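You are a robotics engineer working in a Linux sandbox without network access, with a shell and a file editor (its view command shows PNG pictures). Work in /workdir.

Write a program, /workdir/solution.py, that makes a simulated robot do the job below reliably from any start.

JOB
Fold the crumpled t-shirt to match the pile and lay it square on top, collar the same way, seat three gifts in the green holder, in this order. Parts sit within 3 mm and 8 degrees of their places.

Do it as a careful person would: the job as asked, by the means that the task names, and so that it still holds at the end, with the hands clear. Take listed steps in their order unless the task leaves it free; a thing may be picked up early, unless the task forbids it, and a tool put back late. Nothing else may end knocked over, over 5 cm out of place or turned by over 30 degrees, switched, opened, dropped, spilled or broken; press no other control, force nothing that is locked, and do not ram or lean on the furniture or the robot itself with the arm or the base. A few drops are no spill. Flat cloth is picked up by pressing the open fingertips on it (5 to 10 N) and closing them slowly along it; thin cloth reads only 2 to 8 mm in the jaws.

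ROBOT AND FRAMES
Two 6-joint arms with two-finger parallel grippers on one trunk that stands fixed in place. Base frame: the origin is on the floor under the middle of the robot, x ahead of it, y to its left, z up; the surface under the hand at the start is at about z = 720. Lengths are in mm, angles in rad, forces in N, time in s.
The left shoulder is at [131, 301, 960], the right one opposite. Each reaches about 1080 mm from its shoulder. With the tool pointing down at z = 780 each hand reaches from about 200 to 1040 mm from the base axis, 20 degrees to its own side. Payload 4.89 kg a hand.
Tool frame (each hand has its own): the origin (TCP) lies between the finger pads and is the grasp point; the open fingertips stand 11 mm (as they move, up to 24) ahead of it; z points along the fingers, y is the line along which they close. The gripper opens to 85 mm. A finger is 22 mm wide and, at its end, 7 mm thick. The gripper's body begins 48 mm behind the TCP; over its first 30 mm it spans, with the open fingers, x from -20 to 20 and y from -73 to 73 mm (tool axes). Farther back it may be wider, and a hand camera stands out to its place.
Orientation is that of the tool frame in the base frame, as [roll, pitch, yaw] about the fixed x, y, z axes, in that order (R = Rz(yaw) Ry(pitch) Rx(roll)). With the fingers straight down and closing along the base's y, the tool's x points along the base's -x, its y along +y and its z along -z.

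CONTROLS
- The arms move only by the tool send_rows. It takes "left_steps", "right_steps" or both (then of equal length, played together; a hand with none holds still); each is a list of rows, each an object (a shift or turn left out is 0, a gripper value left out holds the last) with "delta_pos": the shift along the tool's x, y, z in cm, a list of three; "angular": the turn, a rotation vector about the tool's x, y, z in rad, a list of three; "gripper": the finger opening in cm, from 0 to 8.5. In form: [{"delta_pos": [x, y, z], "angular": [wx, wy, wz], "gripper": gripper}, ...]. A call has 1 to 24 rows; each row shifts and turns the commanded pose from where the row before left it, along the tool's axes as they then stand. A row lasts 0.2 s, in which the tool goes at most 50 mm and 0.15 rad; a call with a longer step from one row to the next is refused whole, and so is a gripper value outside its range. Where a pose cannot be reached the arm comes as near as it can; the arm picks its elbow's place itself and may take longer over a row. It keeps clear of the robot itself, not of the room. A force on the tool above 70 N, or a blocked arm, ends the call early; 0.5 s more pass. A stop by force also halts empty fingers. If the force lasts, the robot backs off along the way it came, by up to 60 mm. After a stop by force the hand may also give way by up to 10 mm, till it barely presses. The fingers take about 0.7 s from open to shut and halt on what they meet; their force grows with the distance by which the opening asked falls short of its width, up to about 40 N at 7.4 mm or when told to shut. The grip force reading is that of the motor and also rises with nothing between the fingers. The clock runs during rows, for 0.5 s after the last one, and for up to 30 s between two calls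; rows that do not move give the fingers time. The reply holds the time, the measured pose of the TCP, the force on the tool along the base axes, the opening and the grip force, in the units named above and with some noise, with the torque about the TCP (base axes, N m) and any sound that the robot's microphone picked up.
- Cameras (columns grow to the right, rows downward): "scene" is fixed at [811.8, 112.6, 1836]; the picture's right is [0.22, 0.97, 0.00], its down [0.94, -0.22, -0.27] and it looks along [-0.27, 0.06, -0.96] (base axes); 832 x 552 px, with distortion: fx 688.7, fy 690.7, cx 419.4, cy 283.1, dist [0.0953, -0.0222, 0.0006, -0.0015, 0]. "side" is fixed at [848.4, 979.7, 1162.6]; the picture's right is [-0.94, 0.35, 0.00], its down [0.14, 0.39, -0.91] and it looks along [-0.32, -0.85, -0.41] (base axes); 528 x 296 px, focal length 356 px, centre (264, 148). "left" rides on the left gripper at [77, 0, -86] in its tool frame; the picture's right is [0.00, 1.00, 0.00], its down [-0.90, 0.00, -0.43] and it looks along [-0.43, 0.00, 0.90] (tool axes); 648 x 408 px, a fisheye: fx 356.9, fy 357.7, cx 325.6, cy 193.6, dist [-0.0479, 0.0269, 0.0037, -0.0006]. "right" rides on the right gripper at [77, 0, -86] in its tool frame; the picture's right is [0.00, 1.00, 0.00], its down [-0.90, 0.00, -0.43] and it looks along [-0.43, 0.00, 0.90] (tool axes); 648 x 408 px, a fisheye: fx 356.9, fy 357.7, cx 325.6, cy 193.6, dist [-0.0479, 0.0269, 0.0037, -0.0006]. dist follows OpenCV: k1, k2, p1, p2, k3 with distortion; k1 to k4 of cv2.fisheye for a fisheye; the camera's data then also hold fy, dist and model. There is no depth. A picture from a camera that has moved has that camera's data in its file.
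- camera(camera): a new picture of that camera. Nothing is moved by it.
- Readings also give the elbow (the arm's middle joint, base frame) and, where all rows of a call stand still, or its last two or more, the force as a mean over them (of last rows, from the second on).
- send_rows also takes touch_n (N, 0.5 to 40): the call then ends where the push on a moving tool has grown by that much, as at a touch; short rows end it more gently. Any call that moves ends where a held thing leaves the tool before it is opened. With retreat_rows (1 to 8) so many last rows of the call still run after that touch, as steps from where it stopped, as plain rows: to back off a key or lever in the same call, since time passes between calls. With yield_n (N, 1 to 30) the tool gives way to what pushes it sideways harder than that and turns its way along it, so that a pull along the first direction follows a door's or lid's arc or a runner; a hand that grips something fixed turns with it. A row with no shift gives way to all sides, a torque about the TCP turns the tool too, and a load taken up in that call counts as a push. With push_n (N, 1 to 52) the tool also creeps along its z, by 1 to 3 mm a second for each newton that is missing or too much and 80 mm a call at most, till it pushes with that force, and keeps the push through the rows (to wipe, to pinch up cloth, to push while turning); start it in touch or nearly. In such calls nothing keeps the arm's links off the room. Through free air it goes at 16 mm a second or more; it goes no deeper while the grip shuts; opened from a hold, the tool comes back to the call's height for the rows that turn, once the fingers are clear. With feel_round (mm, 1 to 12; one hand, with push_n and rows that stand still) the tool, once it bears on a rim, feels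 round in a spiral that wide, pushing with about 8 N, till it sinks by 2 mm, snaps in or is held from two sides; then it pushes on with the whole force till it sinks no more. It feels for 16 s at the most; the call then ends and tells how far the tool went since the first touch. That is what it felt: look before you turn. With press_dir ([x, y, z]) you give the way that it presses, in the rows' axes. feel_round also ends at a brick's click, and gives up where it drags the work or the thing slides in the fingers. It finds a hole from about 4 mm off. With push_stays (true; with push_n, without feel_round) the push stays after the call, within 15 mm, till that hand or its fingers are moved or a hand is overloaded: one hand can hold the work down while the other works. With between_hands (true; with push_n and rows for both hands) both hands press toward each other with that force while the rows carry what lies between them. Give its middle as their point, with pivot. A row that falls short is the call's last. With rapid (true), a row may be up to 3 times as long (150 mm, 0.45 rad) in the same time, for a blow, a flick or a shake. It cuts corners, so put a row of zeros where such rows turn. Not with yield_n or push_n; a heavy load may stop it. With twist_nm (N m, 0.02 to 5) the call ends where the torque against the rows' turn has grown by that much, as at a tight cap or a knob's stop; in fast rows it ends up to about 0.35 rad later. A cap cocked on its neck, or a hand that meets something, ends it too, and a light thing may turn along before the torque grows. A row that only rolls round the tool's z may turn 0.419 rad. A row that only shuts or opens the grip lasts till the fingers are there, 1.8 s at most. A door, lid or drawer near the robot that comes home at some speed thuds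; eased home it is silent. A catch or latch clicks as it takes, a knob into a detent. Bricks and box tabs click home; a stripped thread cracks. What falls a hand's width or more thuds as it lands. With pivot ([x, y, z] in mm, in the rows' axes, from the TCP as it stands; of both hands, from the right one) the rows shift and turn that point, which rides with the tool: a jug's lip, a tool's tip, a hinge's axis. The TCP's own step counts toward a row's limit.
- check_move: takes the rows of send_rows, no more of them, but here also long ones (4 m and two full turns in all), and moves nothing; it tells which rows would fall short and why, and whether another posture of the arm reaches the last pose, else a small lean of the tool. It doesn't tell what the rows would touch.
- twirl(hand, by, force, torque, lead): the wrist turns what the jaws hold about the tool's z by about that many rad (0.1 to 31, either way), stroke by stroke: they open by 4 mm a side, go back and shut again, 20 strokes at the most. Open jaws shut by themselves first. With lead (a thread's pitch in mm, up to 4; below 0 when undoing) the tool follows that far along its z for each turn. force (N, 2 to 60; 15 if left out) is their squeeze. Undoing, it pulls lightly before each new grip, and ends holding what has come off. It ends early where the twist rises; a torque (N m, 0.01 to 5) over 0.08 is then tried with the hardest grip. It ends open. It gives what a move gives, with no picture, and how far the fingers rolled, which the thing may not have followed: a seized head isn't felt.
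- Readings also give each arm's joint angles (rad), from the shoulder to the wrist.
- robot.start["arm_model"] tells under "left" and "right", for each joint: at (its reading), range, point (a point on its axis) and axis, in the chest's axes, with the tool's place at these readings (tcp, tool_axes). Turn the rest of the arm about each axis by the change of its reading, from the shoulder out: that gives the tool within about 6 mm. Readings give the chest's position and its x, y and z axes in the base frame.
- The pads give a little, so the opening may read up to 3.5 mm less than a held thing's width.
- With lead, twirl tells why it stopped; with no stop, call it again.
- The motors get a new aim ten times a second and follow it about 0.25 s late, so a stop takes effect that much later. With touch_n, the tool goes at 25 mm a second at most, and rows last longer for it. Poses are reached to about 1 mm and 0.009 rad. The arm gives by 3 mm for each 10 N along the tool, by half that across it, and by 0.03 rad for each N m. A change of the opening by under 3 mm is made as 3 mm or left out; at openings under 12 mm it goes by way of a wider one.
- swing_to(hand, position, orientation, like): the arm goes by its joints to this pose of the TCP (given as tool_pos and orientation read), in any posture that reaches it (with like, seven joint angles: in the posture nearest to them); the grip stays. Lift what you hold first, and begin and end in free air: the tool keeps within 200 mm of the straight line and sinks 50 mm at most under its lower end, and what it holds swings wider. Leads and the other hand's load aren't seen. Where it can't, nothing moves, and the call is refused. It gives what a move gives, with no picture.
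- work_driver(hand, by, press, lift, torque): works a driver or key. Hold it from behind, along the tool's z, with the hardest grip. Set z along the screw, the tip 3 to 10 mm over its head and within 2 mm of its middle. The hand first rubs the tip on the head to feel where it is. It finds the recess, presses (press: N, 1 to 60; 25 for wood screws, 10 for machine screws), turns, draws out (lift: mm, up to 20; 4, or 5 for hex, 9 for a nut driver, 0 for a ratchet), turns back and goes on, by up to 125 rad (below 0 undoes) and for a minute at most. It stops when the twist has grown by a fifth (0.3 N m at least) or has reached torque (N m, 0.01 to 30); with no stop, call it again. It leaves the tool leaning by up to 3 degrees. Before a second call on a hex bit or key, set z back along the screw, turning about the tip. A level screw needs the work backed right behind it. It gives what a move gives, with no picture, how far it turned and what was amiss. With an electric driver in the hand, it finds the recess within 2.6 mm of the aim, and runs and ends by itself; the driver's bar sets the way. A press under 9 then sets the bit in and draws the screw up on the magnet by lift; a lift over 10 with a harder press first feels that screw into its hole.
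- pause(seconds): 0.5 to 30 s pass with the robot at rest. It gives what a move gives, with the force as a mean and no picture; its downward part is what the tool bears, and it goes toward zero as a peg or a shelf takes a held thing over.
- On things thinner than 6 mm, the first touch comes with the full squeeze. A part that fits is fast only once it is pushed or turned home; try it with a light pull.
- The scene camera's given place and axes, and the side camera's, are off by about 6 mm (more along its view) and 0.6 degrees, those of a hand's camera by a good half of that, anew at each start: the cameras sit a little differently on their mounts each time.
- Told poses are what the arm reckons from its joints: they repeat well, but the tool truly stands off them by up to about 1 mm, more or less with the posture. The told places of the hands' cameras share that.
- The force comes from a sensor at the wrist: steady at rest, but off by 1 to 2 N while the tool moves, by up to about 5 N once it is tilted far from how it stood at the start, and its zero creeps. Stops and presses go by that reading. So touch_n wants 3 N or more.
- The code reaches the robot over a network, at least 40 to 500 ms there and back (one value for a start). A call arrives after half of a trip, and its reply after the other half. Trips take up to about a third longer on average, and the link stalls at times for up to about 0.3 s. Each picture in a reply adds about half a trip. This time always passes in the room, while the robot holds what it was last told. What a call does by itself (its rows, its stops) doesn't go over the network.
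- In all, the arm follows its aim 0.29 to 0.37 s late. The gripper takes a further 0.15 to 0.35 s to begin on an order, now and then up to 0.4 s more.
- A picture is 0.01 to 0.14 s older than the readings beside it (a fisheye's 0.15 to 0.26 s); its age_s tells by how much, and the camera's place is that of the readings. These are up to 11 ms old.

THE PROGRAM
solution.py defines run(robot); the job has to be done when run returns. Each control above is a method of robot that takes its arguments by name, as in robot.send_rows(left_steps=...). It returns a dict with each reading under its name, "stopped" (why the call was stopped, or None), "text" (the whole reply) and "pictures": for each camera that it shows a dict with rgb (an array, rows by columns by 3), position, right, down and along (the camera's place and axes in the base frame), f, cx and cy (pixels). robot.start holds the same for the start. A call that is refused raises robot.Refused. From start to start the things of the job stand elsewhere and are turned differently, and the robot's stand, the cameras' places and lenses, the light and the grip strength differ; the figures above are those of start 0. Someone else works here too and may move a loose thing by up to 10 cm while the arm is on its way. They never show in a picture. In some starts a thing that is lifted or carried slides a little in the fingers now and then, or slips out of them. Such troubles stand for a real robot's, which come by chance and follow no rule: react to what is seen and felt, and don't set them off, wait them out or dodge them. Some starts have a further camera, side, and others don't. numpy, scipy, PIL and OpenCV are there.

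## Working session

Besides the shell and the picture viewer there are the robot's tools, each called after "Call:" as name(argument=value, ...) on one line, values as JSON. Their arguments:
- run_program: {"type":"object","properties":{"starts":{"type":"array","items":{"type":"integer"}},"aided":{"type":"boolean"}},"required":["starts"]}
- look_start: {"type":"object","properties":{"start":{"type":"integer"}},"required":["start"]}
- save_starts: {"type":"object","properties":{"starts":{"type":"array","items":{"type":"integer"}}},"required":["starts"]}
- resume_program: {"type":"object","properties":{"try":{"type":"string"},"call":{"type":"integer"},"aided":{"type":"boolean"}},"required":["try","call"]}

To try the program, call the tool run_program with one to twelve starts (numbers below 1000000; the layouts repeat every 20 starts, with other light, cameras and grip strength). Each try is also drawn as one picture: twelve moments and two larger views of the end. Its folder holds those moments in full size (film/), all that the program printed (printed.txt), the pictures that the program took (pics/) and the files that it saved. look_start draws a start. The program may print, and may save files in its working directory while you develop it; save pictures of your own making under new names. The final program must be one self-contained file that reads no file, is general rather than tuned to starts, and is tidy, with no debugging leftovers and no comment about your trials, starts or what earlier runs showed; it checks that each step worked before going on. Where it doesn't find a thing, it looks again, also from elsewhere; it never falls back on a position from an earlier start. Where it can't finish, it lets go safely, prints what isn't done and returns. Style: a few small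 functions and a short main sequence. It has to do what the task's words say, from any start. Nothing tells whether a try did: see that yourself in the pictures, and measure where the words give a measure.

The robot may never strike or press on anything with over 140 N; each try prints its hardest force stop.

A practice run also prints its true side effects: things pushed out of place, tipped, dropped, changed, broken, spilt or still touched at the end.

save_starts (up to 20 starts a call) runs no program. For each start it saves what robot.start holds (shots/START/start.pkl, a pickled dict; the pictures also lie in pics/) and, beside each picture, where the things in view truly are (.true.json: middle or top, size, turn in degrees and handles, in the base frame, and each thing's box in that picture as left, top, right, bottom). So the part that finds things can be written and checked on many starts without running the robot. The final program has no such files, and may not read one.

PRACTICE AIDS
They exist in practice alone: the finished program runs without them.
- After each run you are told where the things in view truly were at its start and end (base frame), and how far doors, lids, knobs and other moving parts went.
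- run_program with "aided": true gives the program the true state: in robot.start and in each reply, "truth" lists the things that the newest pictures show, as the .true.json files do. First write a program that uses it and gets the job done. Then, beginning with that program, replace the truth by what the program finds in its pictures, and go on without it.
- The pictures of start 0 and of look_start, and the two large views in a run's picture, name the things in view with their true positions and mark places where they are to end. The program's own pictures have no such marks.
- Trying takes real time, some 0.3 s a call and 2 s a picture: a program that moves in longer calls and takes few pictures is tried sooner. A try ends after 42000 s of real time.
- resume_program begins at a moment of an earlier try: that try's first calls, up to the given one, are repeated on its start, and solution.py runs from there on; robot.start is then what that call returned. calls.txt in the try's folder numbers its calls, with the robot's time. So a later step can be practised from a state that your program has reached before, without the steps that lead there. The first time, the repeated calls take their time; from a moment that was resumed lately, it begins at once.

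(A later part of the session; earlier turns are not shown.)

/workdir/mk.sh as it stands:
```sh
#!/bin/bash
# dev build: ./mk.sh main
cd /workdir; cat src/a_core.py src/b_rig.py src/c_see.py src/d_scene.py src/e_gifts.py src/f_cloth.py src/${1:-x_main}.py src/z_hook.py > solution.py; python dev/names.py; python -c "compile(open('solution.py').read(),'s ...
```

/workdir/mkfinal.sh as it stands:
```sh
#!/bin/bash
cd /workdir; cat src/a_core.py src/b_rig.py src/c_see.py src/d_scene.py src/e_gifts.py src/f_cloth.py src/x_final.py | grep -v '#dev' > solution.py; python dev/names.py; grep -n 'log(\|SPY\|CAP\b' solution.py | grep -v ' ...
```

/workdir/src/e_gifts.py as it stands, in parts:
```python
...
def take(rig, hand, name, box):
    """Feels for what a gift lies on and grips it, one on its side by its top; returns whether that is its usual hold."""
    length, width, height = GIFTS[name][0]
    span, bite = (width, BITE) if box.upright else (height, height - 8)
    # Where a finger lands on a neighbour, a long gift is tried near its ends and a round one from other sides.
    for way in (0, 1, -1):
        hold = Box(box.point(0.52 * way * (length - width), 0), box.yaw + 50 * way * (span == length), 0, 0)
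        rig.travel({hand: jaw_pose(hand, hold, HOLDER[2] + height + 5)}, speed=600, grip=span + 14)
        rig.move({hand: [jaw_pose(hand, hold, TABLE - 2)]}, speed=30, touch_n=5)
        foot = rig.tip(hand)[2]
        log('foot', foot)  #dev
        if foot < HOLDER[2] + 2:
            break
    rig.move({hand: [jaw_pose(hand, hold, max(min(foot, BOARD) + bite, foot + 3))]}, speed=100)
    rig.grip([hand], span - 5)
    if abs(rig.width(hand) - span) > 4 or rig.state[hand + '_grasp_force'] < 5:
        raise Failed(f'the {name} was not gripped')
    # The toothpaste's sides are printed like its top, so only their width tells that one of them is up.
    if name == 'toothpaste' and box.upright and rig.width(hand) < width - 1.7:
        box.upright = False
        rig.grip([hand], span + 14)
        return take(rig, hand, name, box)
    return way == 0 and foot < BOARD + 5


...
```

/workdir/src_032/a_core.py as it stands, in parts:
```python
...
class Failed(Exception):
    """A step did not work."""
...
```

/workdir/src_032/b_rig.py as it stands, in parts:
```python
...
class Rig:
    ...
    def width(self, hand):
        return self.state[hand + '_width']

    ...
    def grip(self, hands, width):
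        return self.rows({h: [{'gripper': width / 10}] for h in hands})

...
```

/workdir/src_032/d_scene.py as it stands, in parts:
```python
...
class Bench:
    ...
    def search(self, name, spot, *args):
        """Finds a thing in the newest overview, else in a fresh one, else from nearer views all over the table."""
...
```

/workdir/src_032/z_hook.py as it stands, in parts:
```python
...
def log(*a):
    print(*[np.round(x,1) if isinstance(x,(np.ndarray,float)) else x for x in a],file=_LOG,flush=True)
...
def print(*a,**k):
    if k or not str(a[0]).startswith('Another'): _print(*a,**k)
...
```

```bash
cd /workdir && for s in 4203 4227 4255 4269; do echo == $s; python - <<E
import re
L=open('runs/033_start$s/log.txt').read().split('\n')
for i,l in enumerate(L):
    if l.startswith('gift'):
        print(l.split('|')[0][16:], re.sub(r"'(name|box|handles)': [^:]*(?=, '|})",'',l.split('{')[-1])[:150])
    elif l.startswith(('TIPPED','FAILED','foot top')): print(l)
    elif 'take' in l and i+1<len(L) and re.search(r'g([5-9]|\d\d)',l): print('    ',l[:110])
E
done
```

```text
== 4203
     #39 take T53 c61.8  L[645 373 771] F[0 0 -0] w29.7 g23
TIPPED 0
[551.   59.5   0. ] 89.0 98.1 20.8 True  , 'centre': [551.0, 59.0, 735.0], 'size': [100.0, 30.0, 28.0], 'yaw': -91.0, 'tilt': 90, 'foot_top_z': [720.0, 750.0]}
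     #57 seat/take T80 c96.0  L[552 60 751] F[0 -0 -0] w27.7 g7
     #62 seat/take/take T88 c107.4  L[551 60 762] F[-0 0 -0] w27.7 g18
[542.5 -56.5   0. ] 88.8 97.7 29.7 False  , 'centre': [554.0, -57.0, 740.0], 'size': [100.0, 30.0, 28.0], 'yaw': -90.0, 'tilt': 148, 'foot_top_z': [720.0, 759.0]}
     #78 seat/take T114 c141.6  L[542 -56 762] F[-0 0 -0] w29.7 g23
[555.   60.7   0. ] 89.4 97.9 19.5 True  , 'centre': [556.0, 60.0, 735.0], 'size': [100.0, 30.0, 28.0], 'yaw': -91.0, 'tilt': 90, 'foot_top_z': [720.0, 750.0]}
     #96 seat/take T142 c176.1  L[554 61 752] F[-1 0 0] w28.1 g7
     #101 seat/take/take T149 c186.2  L[554 60 764] F[-0 1 -0] w27.7 g18
[542.  -56.3   0. ] 91.5 97.4 22.1 True  , 'centre': [542.0, -57.0, 734.0], 'size': [100.0, 30.0, 28.0], 'yaw': -88.0, 'tilt': 0, 'foot_top_z': [720.0, 748.0]}
     #117 seat/take T176 c219.0  L[542 -56 751] F[-0 0 -0] w29.7 g18
foot top 1.2
[742.4 404.7   0. ] 89.9 102.4 22.8 True  , 'centre': [742.0, 404.0, 747.0], 'size': [100.0, 30.0, 28.0], 'yaw': -90.0, 'tilt': 0, 'foot_top_z': [733.0, 761.0]}
== 4227
     #39 take T52 c59.0  L[695 322 770] F[-1 0 -0] w28.1 g26
FAILED: a motion was stopped: stopped in row 7 (left hand): the held thing left the tool; the commanded pose is now the measured one
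TIPPED 0
     #54 take T72 c84.9  L[726 230 770] F[-0 -1 -1] w27.3 g25
TIPPED 1
[610.5  28.8   0. ] 90.3 96.0 20.7 True  , 'centre': [611.0, 28.0, 734.0], 'size': [100.0, 30.0, 28.0], 'yaw': -90.0, 'tilt': 0, 'foot_top_z': [720.0, 748.0]}
     #70 seat/take T96 c115.4  L[611 29 751] F[0 0 -0] w28.1 g16
     #75 seat/take/take T103 c125.5  L[610 29 762] F[-1 1 0] w28.1 g26
[658.  138.6   0. ] 90.1 96.5 19.9 True  , 'centre': [658.0, 138.0, 734.0], 'size': [100.0, 30.0, 28.0], 'yaw': -90.0, 'tilt': 90, 'foot_top_z': [719.0, 749.0]}
     #93 seat/take T130 c158.5  L[657 138 751] F[0 0 -1] w27.7 g12
     #98 seat/take/take T136 c167.7  L[658 139 762] F[-1 -0 0] w27.3 g28
[596.3  12.2   0. ] 90.9 96.0 28.1 False  , 'centre': [597.0, 12.0, 734.0], 'size': [100.0, 30.0, 28.0], 'yaw': -89.0, 'tilt': 180, 'foot_top_z': [720.0, 748.0]}
     #114 seat/take T164 c199.5  L[596 13 762] F[-1 0 0] w28.1 g27
[643.3 123.4   0. ] 89.7 97.3 18.7 True  , 'centre': [644.0, 123.0, 734.0], 'size': [100.0, 30.0, 28.0], 'yaw': -90.0, 'tilt': 90, 'foot_top_z': [719.0, 749.0]}
     #132 seat/take T191 c232.2  L[644 123 751] F[-2 1 1] w27.7 g14
     #137 seat/take/take T197 c241.6  L[642 123 762] F[-0 0 -0] w27.3 g24
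[597.7  -5.6   0. ] 89.4 96.4 20.4 True  , 'centre': [598.0, -6.0, 734.0], 'size': [100.0, 30.0, 28.0], 'yaw': -90.0, 'tilt': 0, 'foot_top_z': [720.0, 748.0]}
     #153 seat/take T223 c273.4  L[597 -5 751] F[0 -0 -0] w28.1 g16
     #158 seat/take/take T230 c283.5  L[598 -5 762] F[-0 -0 -0] w28.1 g26
[634.6 113.4   0. ] 89.3 96.1 20.3 True  , 'centre': [635.0, 113.0, 734.0], 'size': [100.0, 30.0, 28.0], 'yaw': -91.0, 'tilt': 90, 'foot_top_z': [719.0, 749.0]}
     #176 seat/take T256 c316.1  L[634 114 750] F[-0 0 -1] w27.7 g16
     #181 seat/take/take T263 c327.2  L[635 114 762] F[-1 -1 0] w27.3 g25
[595.6 -15.5   0. ] 91.0 95.9 28.2 False  , 'centre': [608.0, -16.0, 739.0], 'size': [100.0, 30.0, 28.0], 'yaw': -90.0, 'tilt': 148, 'foot_top_z': [720.0, 759.0]}
     #197 seat/take T289 c359.0  L[595 -16 762] F[-1 -0 0] w28.1 g26
[634.4 103.    0. ] 89.7 96.5 18.7 True  , 'centre': [635.0, 103.0, 734.0], 'size': [100.0, 30.0, 28.0], 'yaw': -90.0, 'tilt': 90, 'foot_top_z': [719.0, 749.0]}
     #215 seat/take T315 c392.1  L[634 103 752] F[-1 -0 0] w27.7 g13
     #220 seat/take/take T321 c401.5  L[634 103 762] F[-1 0 0] w27.3 g26
[595.  -25.5   0. ] 90.0 96.7 20.0 True  , 'centre': [596.0, -26.0, 734.0], 'size': [100.0, 30.0, 28.0], 'yaw': -89.0, 'tilt': 0, 'foot_top_z': [720.0, 748.0]}
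     #236 seat/take T345 c432.8  L[595 -25 751] F[-0 -0 -0] w28.1 g19
     #241 seat/take/take T352 c442.8  L[595 -25 762] F[-0 0 0] w28.1 g27
[626.   94.5   0. ] 90.5 96.0 19.6 True  , 'centre': [626.0, 95.0, 734.0], 'size': [100.0, 30.0, 28.0], 'yaw': -89.0, 'tilt': 90, 'foot_top_z': [719.0, 749.0]}
     #259 seat/take T378 c475.8  L[626 94 751] F[-0 1 0] w27.7 g12
     #264 seat/take/take T384 c485.5  L[626 94 763] F[-1 0 1] w27.3 g28
[595.4 -33.8   0. ] 91.1 95.8 28.0 False  , 'centre': [596.0, -34.0, 734.0], 'size': [100.0, 30.0, 28.0], 'yaw': -89.0, 'tilt': 180, 'foot_top_z': [720.0, 748.0]}
     #280 seat/take T408 c517.1  L[595 -34 762] F[-1 -0 -0] w28.1 g26
[619.5  85.4   0. ] 90.1 96.6 18.9 True  , 'centre': [620.0, 85.0, 734.0], 'size': [100.0, 30.0, 28.0], 'yaw': -89.0, 'tilt': 90, 'foot_top_z': [719.0, 749.0]}
     #298 seat/take T435 c549.7  L[619 86 751] F[-1 0 1] w27.7 g12
     #303 seat/take/take T440 c558.8  L[619 85 763] F[-0 0 0] w27.3 g27
[596.6 -45.2   0. ] 90.4 96.3 20.6 True  , 'centre': [597.0, -45.0, 734.0], 'size': [100.0, 30.0, 28.0], 'yaw': -89.0, 'tilt': 0, 'foot_top_z': [720.0, 748.0]}
     #319 seat/take T466 c590.4  L[597 -46 751] F[-0 -0 0] w28.1 g17
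     #324 seat/take/take T473 c600.4  L[597 -45 762] F[-1 1 0] w28.1 g27
FAILED: the toothpaste is not in its pocket
== 4255
     #39 take T58 c70.9  L[694 372 770] F[0 0 -1] w29.0 g29
TIPPED 0
     #55 take T85 c105.8  L[609 61 763] F[-0 0 -1] w27.6 g23
TIPPED 1
     #69 take T111 c139.7  L[598 -59 762] F[1 1 -0] w29.0 g30
TIPPED 2
[616.  60.   0.] 90.6 97.1 19.5 True  , 'centre': [618.0, 60.0, 735.0], 'size': [100.0, 30.0, 28.0], 'yaw': -89.0, 'tilt': 90, 'foot_top_z': [720.0, 750.0]}
     #85 seat/take T139 c175.5  L[615 60 751] F[0 1 -0] w27.6 g12
     #90 seat/take/take T146 c186.1  L[616 61 762] F[1 0 -1] w27.6 g23
[597.8 -54.    0. ] 90.0 97.0 21.6 True  , 'centre': [599.0, -54.0, 734.0], 'size': [100.0, 30.0, 28.0], 'yaw': -90.0, 'tilt': 0, 'foot_top_z': [720.0, 748.0]}
FAILED: the toothpaste was not gripped
[ 596.2 -124.4    0. ] 90.1 96.2 21.5 True  , 'centre': [597.0, -124.0, 734.0], 'size': [100.0, 30.0, 28.0], 'yaw': -90.0, 'tilt': 0, 'foot_top_z': [720.0, 748.0]}
     #122 seat/take T198 c255.6  L[596 -124 751] F[0 0 -2] w29.0 g23
foot top -0.0
[791.2 404.6   0. ] 90.5 102.3 23.3 True  , 'centre': [792.0, 405.0, 747.0], 'size': [100.0, 30.0, 28.0], 'yaw': -90.0, 'tilt': 0, 'foot_top_z': [733.0, 761.0]}
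== 4269
     #39 take T59 c73.0  L[669 366 770] F[-0 0 -1] w28.1 g27
TIPPED 0
[557.2  30.2   0. ] 89.1 96.9 19.8 True  , 'centre': [556.0, 30.0, 734.0], 'size': [100.0, 30.0, 28.0], 'yaw': 89.0, 'tilt': 90, 'foot_top_z': [719.0, 749.0]}
     #55 seat/take T87 c109.8  L[557 31 750] F[-1 1 0] w27.7 g13
     #60 seat/take/take T95 c121.4  L[557 31 762] F[-1 0 0] w27.4 g21
[605.1 128.6   0. ] 89.6 97.2 27.7 False  , 'centre': [605.0, 128.0, 734.0], 'size': [100.0, 30.0, 28.0], 'yaw': 89.0, 'tilt': 180, 'foot_top_z': [720.0, 748.0]}
     #76 seat/take T124 c158.9  L[605 128 762] F[-0 -0 -1] w28.1 g26
[534.   30.1   0. ] 89.9 97.4 19.9 True  , 'centre': [534.0, 30.0, 734.0], 'size': [100.0, 30.0, 28.0], 'yaw': 89.0, 'tilt': 90, 'foot_top_z': [719.0, 749.0]}
     #92 seat/take T153 c196.3  L[534 30 751] F[-0 1 -1] w27.7 g13
     #97 seat/take/take T162 c207.9  L[533 30 762] F[-1 0 -1] w27.7 g22
[581.1  96.8   0. ] 88.8 96.8 20.8 True  , 'centre': [581.0, 96.0, 734.0], 'size': [100.0, 30.0, 28.0], 'yaw': 89.0, 'tilt': 0, 'foot_top_z': [720.0, 748.0]}
     #113 seat/take T191 c245.3  L[581 97 751] F[-1 -0 -0] w28.1 g13
     #118 seat/take/take T198 c256.2  L[581 97 762] F[0 0 -1] w27.7 g26
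[543.5 -39.4   0. ] 89.9 97.6 18.9 True  , 'centre': [543.0, -40.0, 734.0], 'size': [100.0, 30.0, 28.0], 'yaw': 89.0, 'tilt': 90, 'foot_top_z': [719.0, 749.0]}
FAILED: the toothpaste was not gripped
[ 533.5 -108.     0. ] 90.0 97.4 18.9 True  , 'centre': [533.0, -108.0, 734.0], 'size': [100.0, 30.0, 28.0], 'yaw': 89.0, 'tilt': 90, 'foot_top_z': [719.0, 749.0]}
     #152 seat/take T253 c329.4  L[534 -108 751] F[0 -1 -1] w27.7 g12
     #157 seat/take/take T260 c340.8  L[534 -108 763] F[1 -0 -1] w27.7 g21
[558.   29.8   0. ] 90.3 97.2 27.7 False  , 'centre': [568.0, 30.0, 739.0], 'size': [100.0, 30.0, 28.0], 'yaw': 90.0, 'tilt': 148, 'foot_top_z': [719.0, 759.0]}
     #173 seat/take T289 c378.5  L[557 31 762] F[0 0 -1] w27.7 g26
[605.1 131.7   0. ] 89.8 97.4 19.8 True  , 'centre': [605.0, 131.0, 734.0], 'size': [100.0, 30.0, 28.0], 'yaw': 90.0, 'tilt': 90, 'foot_top_z': [719.0, 749.0]}
     #189 seat/take T319 c415.9  L[605 131 751] F[-1 -0 0] w27.7 g13
     #194 seat/take/take T326 c427.0  L[605 131 762] F[-0 0 -1] w27.4 g22
[535.6  30.1   0. ] 88.4 97.0 20.8 True  , 'centre': [535.0, 30.0, 734.0], 'size': [100.0, 30.0, 28.0], 'yaw': 88.0, 'tilt': 0, 'foot_top_z': [720.0, 748.0]}
     #210 seat/take T355 c464.6  L[535 31 751] F[-1 -0 -1] w28.1 g17
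     #215 seat/take/take T362 c475.4  L[535 30 762] F[-0 1 -1] w28.1 g25
[585.  102.7   0. ] 89.5 97.3 19.5 True  , 'centre': [584.0, 102.0, 734.0], 'size': [100.0, 30.0, 28.0], 'yaw': 89.0, 'tilt': 90, 'foot_top_z': [719.0, 749.0]}
     #231 seat/take T389 c512.2  L[586 102 751] F[-1 0 -0] w27.7 g12
     #236 seat/take/take T396 c523.2  L[585 102 762] F[-1 0 -1] w27.4 g21
[541.9 -34.9   0. ] 91.3 96.9 28.4 False  , 'centre': [554.0, -35.0, 739.0], 'size': [100.0, 30.0, 28.0], 'yaw': 90.0, 'tilt': 148, 'foot_top_z': [719.0, 759.0]}
     #252 seat/take T424 c561.6  L[541 -34 762] F[-1 0 -1] w28.1 g26
[571.9  77.9   0. ] 91.4 97.0 20.5 True  , 'centre': [572.0, 78.0, 734.0], 'size': [100.0, 30.0, 28.0], 'yaw': 91.0, 'tilt': 90, 'foot_top_z': [719.0, 749.0]}
     #268 seat/take T452 c598.3  L[572 78 752] F[0 0 -1] w27.7 g11
     #273 seat/take/take T459 c609.2  L[572 78 762] F[-0 -0 -1] w27.7 g22
FAILED: the toothpaste is not in its pocket
```

```bash
cd /workdir && python - <<'E'
p='src/e_gifts.py'; s=open(p).read()
s=s.replace("""    rig.grip([hand], span - 5)
    if abs(rig.width(hand) - span) > 4 or rig.state[hand + '_grasp_force'] < 5:
        raise Failed(f'the {name} was not gripped')
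    # The toothpaste's sides are printed like its top, so only their width tells that one of them is up.
    if name == 'toothpaste' and box.upright and rig.width(hand) < width - 1.7:
""","""    # The toothpaste's carton takes only a light grip. Its sides are printed like its top, but are narrower.
    carton = name == 'toothpaste'
    shut = width - 4 if carton else span - 5
    rig.grip([hand], shut)
    if not shut + 1 < rig.width(hand) < span + 4 or rig.state[hand + '_grasp_force'] < 2:
        raise Failed(f'the {name} was not gripped')
    if carton and box.upright and rig.width(hand) < height + 0.6:
""")
open(p,'w').write(s)
E
sed -n '/^def take(/,/^def lower/p' src/e_gifts.py; ./mk.sh x_paste; cat > dev/paste.py <<'E'
import re,sys,glob
for f in sorted(glob.glob(f'/workdir/runs/{sys.argv[1]}_start*/log.txt')):
    print('==',f.split('/')[-2]); L=open(f).read().split('\n'); out=[]
    for i,l in enumerate(L):
        if l.startswith('gift'):
            m=re.search(r"'tilt': (\d+)",l); out.append('\n  tilt '+(m[1] if m else '?')+' '+l.split('|')[0].split()[-1])
        elif l.startswith(('TIPPED','FAILED','foot top')): out.append(l[:60])
        elif 'take' in l and re.search(r' g([2-9]|\d\d)',l): out.append(re.search(r'w[\d.]+ g\d+',l)[0])
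    print(' ; '.join(out))
E
```

```text
def take(rig, hand, name, box):
    """Feels for what a gift lies on and grips it, one on its side by its top; returns whether that is its usual hold."""
    length, width, height = GIFTS[name][0]
    span, bite = (width, BITE) if box.upright else (height, height - 8)
    # Where a finger lands on a neighbour, a long gift is tried near its ends and a round one from other sides.
    for way in (0, 1, -1):
        hold = Box(box.point(0.52 * way * (length - width), 0), box.yaw + 50 * way * (span == length), 0, 0)
        rig.travel({hand: jaw_pose(hand, hold, HOLDER[2] + height + 5)}, speed=600, grip=span + 14)
        rig.move({hand: [jaw_pose(hand, hold, TABLE - 2)]}, speed=30, touch_n=5)
        foot = rig.tip(hand)[2]
        log('foot', foot)  #dev
        if foot < HOLDER[2] + 2:
            break
    rig.move({hand: [jaw_pose(hand, hold, max(min(foot, BOARD) + bite, foot + 3))]}, speed=100)
    # The toothpaste's carton takes only a light grip. Its sides are printed like its top, but are narrower.
    carton = name == 'toothpaste'
    shut = width - 4 if carton else span - 5
    rig.grip([hand], shut)
    if not shut + 1 < rig.width(hand) < span + 4 or rig.state[hand + '_grasp_force'] < 2:
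        raise Failed(f'the {name} was not gripped')
    if carton and box.upright and rig.width(hand) < height + 0.6:
        box.upright = False
        rig.grip([hand], span + 14)
        return take(rig, hand, name, box)
    return way == 0 and foot < BOARD + 5


def lower(rig, hand, box, floor, rim):
undefined []
unused ['do_shirt']
```

Call:
run_program(starts=[4227,4269,4255,4203,160,4290,4316,4321], aided=true)

```text
start 4227: the program ran to its end; ended at 218 s after 124 calls; force stops 0; side effects: none; picture: runs/034_start4227/film.png
truly, at the start (base frame, mm): yellow t-shirt middle [757.0, -45.0, 742.0], its own corners (two of the hem, then the upper outer ends) [[706.0, -68.0, 723.0], [761.0, -39.0, 722.0], [790.0, -106.0, 721.0], [713.0, 71.0, 721.0]], the middle of its top edge [802.0, -9.0, 722.0], 22% lying open; toothbrush case middle [603.0, 328.0, 739.0], turned 108.0 degrees; toothpaste middle [695.0, 322.0, 742.0], turned -90.0 degrees; sticker roll middle [635.0, -287.0, 741.0], turned -2.0 degrees; gift board middle [740.0, 322.0, 724.0], turned -90.0 degrees; gift holder middle [820.0, 322.0, 735.0], turned -90.0 degrees
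truly, at the end (base frame, mm): yellow t-shirt middle [757.0, -45.0, 742.0], its own corners (two of the hem, then the upper outer ends) [[706.0, -68.0, 723.0], [761.0, -39.0, 722.0], [790.0, -106.0, 721.0], [713.0, 71.0, 721.0]], the middle of its top edge [802.0, -9.0, 722.0], 22% lying open; toothbrush case middle [603.0, 328.0, 739.0], turned 108.0 degrees; toothpaste middle [792.0, 355.0, 747.0], turned -90.0 degrees; sticker roll middle [635.0, -287.0, 741.0], turned -2.0 degrees; gift board middle [740.0, 322.0, 724.0], turned -90.0 degrees

start 4269: the program ran to its end; ended at 278 s after 129 calls; force stops 0; side effects: none; picture: runs/034_start4269/film.png
truly, at the start (base frame, mm): yellow t-shirt middle [707.0, -45.0, 742.0], its own corners (two of the hem, then the upper outer ends) [[656.0, -68.0, 723.0], [711.0, -39.0, 722.0], [740.0, -106.0, 721.0], [663.0, 71.0, 721.0]], the middle of its top edge [752.0, -9.0, 722.0], 22% lying open; toothbrush case middle [558.0, 394.0, 739.0], turned -12.0 degrees; toothpaste middle [668.0, 365.0, 742.0], turned 88.0 degrees; sticker roll middle [598.0, -293.0, 741.0], turned 2.0 degrees; gift board middle [690.0, 322.0, 724.0], turned -90.0 degrees; gift holder middle [770.0, 322.0, 735.0], turned -90.0 degrees
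truly, at the end (base frame, mm): yellow t-shirt middle [707.0, -45.0, 742.0], its own corners (two of the hem, then the upper outer ends) [[656.0, -68.0, 723.0], [711.0, -39.0, 722.0], [740.0, -106.0, 721.0], [663.0, 71.0, 721.0]], the middle of its top edge [752.0, -9.0, 722.0], 22% lying open; toothbrush case middle [558.0, 394.0, 739.0], turned -12.0 degrees; toothpaste middle [742.0, 355.0, 747.0], turned 90.0 degrees; sticker roll middle [598.0, -293.0, 741.0], turned 2.0 degrees; gift board middle [690.0, 322.0, 724.0], turned -90.0 degrees

start 4255: the program ran to its end; ended at 292 s after 140 calls; force stops 0; side effects: none; picture: runs/034_start4255/film.png
truly, at the start (base frame, mm): yellow t-shirt middle [757.0, 5.0, 742.0], its own corners (two of the hem, then the upper outer ends) [[706.0, -18.0, 723.0], [761.0, 11.0, 722.0], [790.0, -56.0, 721.0], [713.0, 121.0, 721.0]], the middle of its top edge [803.0, 41.0, 722.0], 22% lying open; toothbrush case middle [602.0, 399.0, 739.0], turned -139.0 degrees; toothpaste middle [695.0, 372.0, 742.0], turned -90.0 degrees; sticker roll middle [608.0, -427.0, 741.0], turned -153.0 degrees; gift board middle [740.0, 372.0, 724.0], turned -90.0 degrees; gift holder middle [820.0, 372.0, 735.0], turned -90.0 degrees; t-shirt board middle [755.0, -320.0, 724.0], turned -83.0 degrees; folded yellow t-shirt middle [803.0, -317.0, 759.0], turned -82.0 degrees; folded yellow t-shirt middle [803.0, -309.0, 738.0], turned -85.0 degrees
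truly, at the end (base frame, mm): yellow t-shirt middle [757.0, 5.0, 742.0], its own corners (two of the hem, then the upper outer ends) [[706.0, -18.0, 723.0], [761.0, 11.0, 722.0], [790.0, -56.0, 721.0], [713.0, 121.0, 721.0]], the middle of its top edge [803.0, 41.0, 722.0], 22% lying open; toothbrush case middle [602.0, 399.0, 739.0], turned -139.0 degrees; toothpaste middle [792.0, 405.0, 747.0], turned -90.0 degrees; sticker roll middle [608.0, -427.0, 741.0], turned -153.0 degrees; gift board middle [740.0, 372.0, 724.0], turned -90.0 degrees; t-shirt board middle [755.0, -320.0, 724.0], turned -83.0 degrees; folded yellow t-shirt middle [803.0, -317.0, 759.0], turned -82.0 degrees

start 4203: the program ran to its end; ended at 260 s after 143 calls; force stops 0; side effects: none; picture: runs/034_start4203/film.png
truly, at the start (base frame, mm): yellow t-shirt middle [707.0, 5.0, 742.0], its own corners (two of the hem, then the upper outer ends) [[656.0, -18.0, 723.0], [711.0, 11.0, 722.0], [740.0, -56.0, 721.0], [663.0, 121.0, 721.0]], the middle of its top edge [753.0, 41.0, 722.0], 22% lying open; toothbrush case middle [520.0, 326.0, 736.0], turned -110.0 degrees; toothpaste middle [645.0, 372.0, 742.0], turned -90.0 degrees; sticker roll middle [602.0, -353.0, 741.0], turned 119.0 degrees; gift board middle [690.0, 372.0, 724.0], turned -90.0 degrees; gift holder middle [770.0, 372.0, 735.0], turned -90.0 degrees; t-shirt board middle [765.0, -290.0, 724.0], turned -89.0 degrees; folded yellow t-shirt middle [813.0, -292.0, 759.0], turned -88.0 degrees; folded yellow t-shirt middle [811.0, -288.0, 738.0], turned -91.0 degrees
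truly, at the end (base frame, mm): yellow t-shirt middle [707.0, 5.0, 742.0], its own corners (two of the hem, then the upper outer ends) [[656.0, -18.0, 723.0], [711.0, 11.0, 722.0], [740.0, -56.0, 721.0], [663.0, 121.0, 721.0]], the middle of its top edge [753.0, 41.0, 722.0], 22% lying open; toothbrush case middle [520.0, 326.0, 736.0], turned -109.0 degrees; toothpaste middle [742.0, 405.0, 747.0], turned -90.0 degrees; sticker roll middle [602.0, -353.0, 741.0], turned 119.0 degrees; gift board middle [690.0, 372.0, 724.0], turned -90.0 degrees

start 160: the program ran to its end; ended at 305 s after 138 calls; force stops 0; side effects: none; picture: runs/034_start160/film.png
truly, at the start (base frame, mm): yellow t-shirt middle [757.0, 105.0, 742.0], its own corners (two of the hem, then the upper outer ends) [[706.0, 82.0, 723.0], [761.0, 111.0, 722.0], [790.0, 44.0, 721.0], [713.0, 221.0, 721.0]], the middle of its top edge [803.0, 141.0, 722.0], 22% lying open; toothbrush case middle [598.0, 380.0, 739.0], turned 86.0 degrees; toothpaste middle [723.0, 502.0, 742.0], turned 99.0 degrees; sticker roll middle [590.0, -321.0, 738.0], turned 52.0 degrees; gift board middle [740.0, 472.0, 724.0], turned -90.0 degrees; t-shirt board middle [771.0, -234.0, 724.0], turned -90.0 degrees; folded yellow t-shirt middle [819.0, -237.0, 759.0], turned -89.0 degrees; folded yellow t-shirt middle [817.0, -233.0, 738.0], turned -91.0 degrees; gift holder middle [820.0, 472.0, 735.0], turned -90.0 degrees
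truly, at the end (base frame, mm): yellow t-shirt middle [757.0, 105.0, 742.0], its own corners (two of the hem, then the upper outer ends) [[706.0, 82.0, 723.0], [761.0, 111.0, 722.0], [790.0, 44.0, 721.0], [713.0, 221.0, 721.0]], the middle of its top edge [803.0, 141.0, 722.0], 22% lying open; toothbrush case middle [598.0, 380.0, 739.0], turned 86.0 degrees; toothpaste middle [793.0, 505.0, 747.0], turned 90.0 degrees; sticker roll middle [590.0, -321.0, 738.0], turned 52.0 degrees; gift board middle [740.0, 472.0, 724.0], turned -90.0 degrees; gift holder middle [820.0, 472.0, 735.0], turned -90.0 degrees

start 4290: the program ran to its end; ended at 250 s after 122 calls; force stops 0; side effects: none; picture: runs/034_start4290/film.png
truly, at the start (base frame, mm): yellow t-shirt middle [707.0, 105.0, 742.0], its own corners (two of the hem, then the upper outer ends) [[656.0, 82.0, 723.0], [711.0, 111.0, 722.0], [740.0, 44.0, 721.0], [663.0, 221.0, 721.0]], the middle of its top edge [753.0, 141.0, 722.0], 22% lying open; toothbrush case middle [580.0, 472.0, 739.0], turned -90.0 degrees; toothpaste middle [645.0, 472.0, 742.0], turned -90.0 degrees; sticker roll middle [550.0, -320.0, 739.0], turned 128.0 degrees; gift board middle [690.0, 472.0, 724.0], turned -90.0 degrees; gift holder middle [770.0, 472.0, 735.0], turned -90.0 degrees
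truly, at the end (base frame, mm): yellow t-shirt middle [707.0, 105.0, 742.0], its own corners (two of the hem, then the upper outer ends) [[656.0, 82.0, 723.0], [711.0, 111.0, 722.0], [740.0, 44.0, 721.0], [663.0, 221.0, 721.0]], the middle of its top edge [753.0, 141.0, 722.0], 22% lying open; toothbrush case middle [580.0, 472.0, 739.0], turned -90.0 degrees; toothpaste middle [743.0, 504.0, 747.0], turned -90.0 degrees; sticker roll middle [550.0, -320.0, 739.0], turned 128.0 degrees; gift board middle [690.0, 472.0, 724.0], turned -90.0 degrees; gift holder middle [770.0, 472.0, 735.0], turned -90.0 degrees

start 4316: the program ran to its end; ended at 244 s after 122 calls; force stops 0; side effects: none; picture: runs/034_start4316/film.png
truly, at the start (base frame, mm): yellow t-shirt middle [657.0, -95.0, 742.0], its own corners (two of the hem, then the upper outer ends) [[606.0, -118.0, 723.0], [661.0, -89.0, 722.0], [689.0, -156.0, 721.0], [613.0, 21.0, 721.0]], the middle of its top edge [702.0, -59.0, 722.0], 22% lying open; toothbrush case middle [514.0, 253.0, 739.0], turned 89.0 degrees; toothpaste middle [596.0, 303.0, 742.0], turned 116.0 degrees; sticker roll middle [502.0, -349.0, 741.0], turned 119.0 degrees; gift board middle [640.0, 272.0, 724.0], turned -90.0 degrees; gift holder middle [720.0, 272.0, 735.0], turned -90.0 degrees
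truly, at the end (base frame, mm): yellow t-shirt middle [657.0, -95.0, 742.0], its own corners (two of the hem, then the upper outer ends) [[606.0, -118.0, 723.0], [661.0, -89.0, 722.0], [689.0, -156.0, 721.0], [613.0, 21.0, 721.0]], the middle of its top edge [702.0, -59.0, 722.0], 22% lying open; toothbrush case middle [514.0, 253.0, 739.0], turned 89.0 degrees; toothpaste middle [692.0, 304.0, 747.0], turned 90.0 degrees; sticker roll middle [502.0, -349.0, 741.0], turned 119.0 degrees; t-shirt board middle [665.0, -443.0, 724.0], turned -89.0 degrees; folded yellow t-shirt middle [713.0, -445.0, 759.0], turned -88.0 degrees; folded yellow t-shirt middle [712.0, -441.0, 738.0], turned -90.0 degrees

start 4321: the program ran to its end; ended at 242 s after 131 calls; force stops 0; side effects: none; picture: runs/034_start4321/film.png
truly, at the start (base frame, mm): yellow t-shirt middle [657.0, -95.0, 742.0], its own corners (two of the hem, then the upper outer ends) [[606.0, -118.0, 723.0], [661.0, -89.0, 722.0], [689.0, -156.0, 721.0], [613.0, 21.0, 721.0]], the middle of its top edge [702.0, -59.0, 722.0], 22% lying open; toothbrush case middle [494.0, 244.0, 739.0], turned -91.0 degrees; toothpaste middle [588.0, 321.0, 742.0], turned 13.0 degrees; sticker roll middle [489.0, -342.0, 741.0], turned -156.0 degrees; gift board middle [640.0, 272.0, 724.0], turned -90.0 degrees; gift holder middle [720.0, 272.0, 735.0], turned -90.0 degrees; folded yellow t-shirt middle [694.0, -423.0, 759.0], turned -85.0 degrees; t-shirt board middle [646.0, -423.0, 724.0], turned -86.0 degrees; folded yellow t-shirt middle [694.0, -416.0, 738.0], turned -87.0 degrees
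truly, at the end (base frame, mm): yellow t-shirt middle [657.0, -95.0, 742.0], its own corners (two of the hem, then the upper outer ends) [[606.0, -118.0, 723.0], [661.0, -89.0, 722.0], [689.0, -156.0, 721.0], [613.0, 21.0, 721.0]], the middle of its top edge [702.0, -59.0, 722.0], 22% lying open; toothbrush case middle [494.0, 244.0, 739.0], turned -91.0 degrees; toothpaste middle [693.0, 305.0, 747.0], turned -90.0 degrees; sticker roll middle [489.0, -342.0, 741.0], turned -156.0 degrees; folded yellow t-shirt middle [694.0, -423.0, 759.0], turned -85.0 degrees; t-shirt board middle [646.0, -423.0, 724.0], turned -86.0 degrees; folded yellow t-shirt middle [694.0, -416.0, 738.0], turned -87.0 degrees
```

```bash
cd /workdir && python dev/paste.py 034
```

```text
== 034_start160
w29.6 g20 ; TIPPED 0 ; w27.6 g12 ; TIPPED 1 ; FAILED: the toothpaste was not gripped ; TIPPED 2 ; 
  tilt 180 False ; w29.2 g21 ; 
  tilt 90 True ; w28.0 g7 ; w27.6 g9 ; 
  tilt 0 True ; w29.6 g21 ; foot top 0.6 ; 
  tilt 0 True
== 034_start4203
w29.7 g15 ; TIPPED 0 ; 
  tilt 90 True ; w28.1 g5 ; w27.7 g8 ; 
  tilt 148 False ; w29.7 g12 ; 
  tilt 90 True ; w28.1 g6 ; w27.7 g8 ; 
  tilt 0 True ; w29.7 g15 ; foot top 1.1 ; 
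  tilt 0 True
== 034_start4227
w29.2 g19 ; TIPPED 0 ; w27.7 g11 ; TIPPED 1 ; 
  tilt 149 False ; w29.2 g20 ; 
  tilt 90 True ; w27.7 g10 ; w27.7 g11 ; 
  tilt 0 True ; w29.6 g19 ; foot top 0.2 ; 
  tilt 0 True
== 034_start4255
FAILED: the toothpaste was not gripped ; TIPPED 0 ; w29.7 g18 ; TIPPED 1 ; w27.6 g8 ; TIPPED 2 ; 
  tilt 180 False ; w29.7 g19 ; 
  tilt 90 True ; w27.6 g6 ; w27.6 g10 ; 
  tilt 0 True ; w29.7 g17 ; foot top -0.0 ; 
  tilt 0 True
== 034_start4269
w29.2 g18 ; TIPPED 0 ; 
  tilt 90 True ; w28.1 g6 ; w27.7 g9 ; 
  tilt 180 False ; w29.5 g16 ; 
  tilt 90 True ; w27.7 g7 ; w27.7 g9 ; 
  tilt 0 True ; w29.2 g17 ; foot top 0.2 ; 
  tilt 0 True
== 034_start4290
w29.3 g23 ; TIPPED 0 ; w27.6 g12 ; TIPPED 1 ; 
  tilt 180 False ; w29.3 g24 ; 
  tilt 90 True ; w27.6 g11 ; w27.6 g12 ; 
  tilt 0 True ; w29.3 g23 ; foot top 0.3 ; 
  tilt 0 True
== 034_start4316
w29.5 g13 ; TIPPED 0 ; w28.1 g5 ; TIPPED 1 ; w29.5 g17 ; TIPPED 2 ; 
  tilt 90 True ; w28.1 g6 ; w27.6 g9 ; 
  tilt 0 True ; w29.5 g13 ; foot top 0.2 ; 
  tilt 0 True
== 034_start4321
w29.6 g21 ; TIPPED 0 ; 
  tilt 90 True ; w27.9 g6 ; w27.6 g11 ; 
  tilt 180 False ; w29.6 g21 ; 
  tilt 90 True ; w27.6 g6 ; w27.6 g9 ; 
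  tilt 0 True ; w29.6 g18 ; foot top 0.1 ; 
  tilt 0 True
```

```bash
cd /workdir && ./mkfinal.sh && python -c "compile(open('solution.py').read(),'s','exec')" && cp -r src src_035 && grep -n '#' solution.py | cut -c1-170; grep -n 'open(\|pickle\|truth' solution.py
```

```text
undefined []
unused ['run']
1056 solution.py
14:FINGER = 24.0       # the shut fingertips stand this far ahead of the TCP
15:REACH = 803.0       # the longest span asked of upper arm and forearm
22:# ---------------------------------------------------------------- geometry
86:# ---------------------------------------------------------------- the robot
172:# ---------------------------------------------------------------- pictures
196:    # Whatever the camera's colour cast, the table is the bluest large thing in view.
306:# ---------------------------------------------------------------- the things on the table
309:PILE = (229, 189, TABLE + 50)       # length, width, top
311:# Per gift: its size, and its pocket's place along the holder and toward the holder's lettering.
423:        # Its top is red but for a white stripe along one side.
510:# ---------------------------------------------------------------- the gifts
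512:BITE = 9                    # the fingertips hold a gift this far above its bottom
513:POCKET = HOLDER[2] - 9      # the height of the pockets' floors
514:EASY = 885                  # this far from its base an arm works with the fingers straight down
560:    # Where a finger lands on a neighbour, a long gift is tried near its ends and a round one from other sides.
569:    # The toothpaste's carton takes only a light grip. Its sides are printed like its top, but are narrower.
693:# ---------------------------------------------------------------- seeing and handling cloth
756:        # The hand follows the outer finger, so that the inner one stays where it presses.
802:# ---------------------------------------------------------------- opening the shirt out
810:    # A small, slanting bite takes the tip alone and not what lies next to it.
856:    # The hem is drawn a little toward the robot's middle, where both hands reach it well.
895:# ---------------------------------------------------------------- folding and stacking
897:CREASE = 91         # the side folds lie this far from the shirt's middle at the shoulders,
898:HEM_CREASE = 72     # and this far at the hem
919:    # The leaning fingers touch with their near corner, which has to lie inside the slanting shoulder.
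956:    # The packet turns a little less than the hands do, so they turn a little more than the pile lies turned.
1042:# ---------------------------------------------------------------- the job
```

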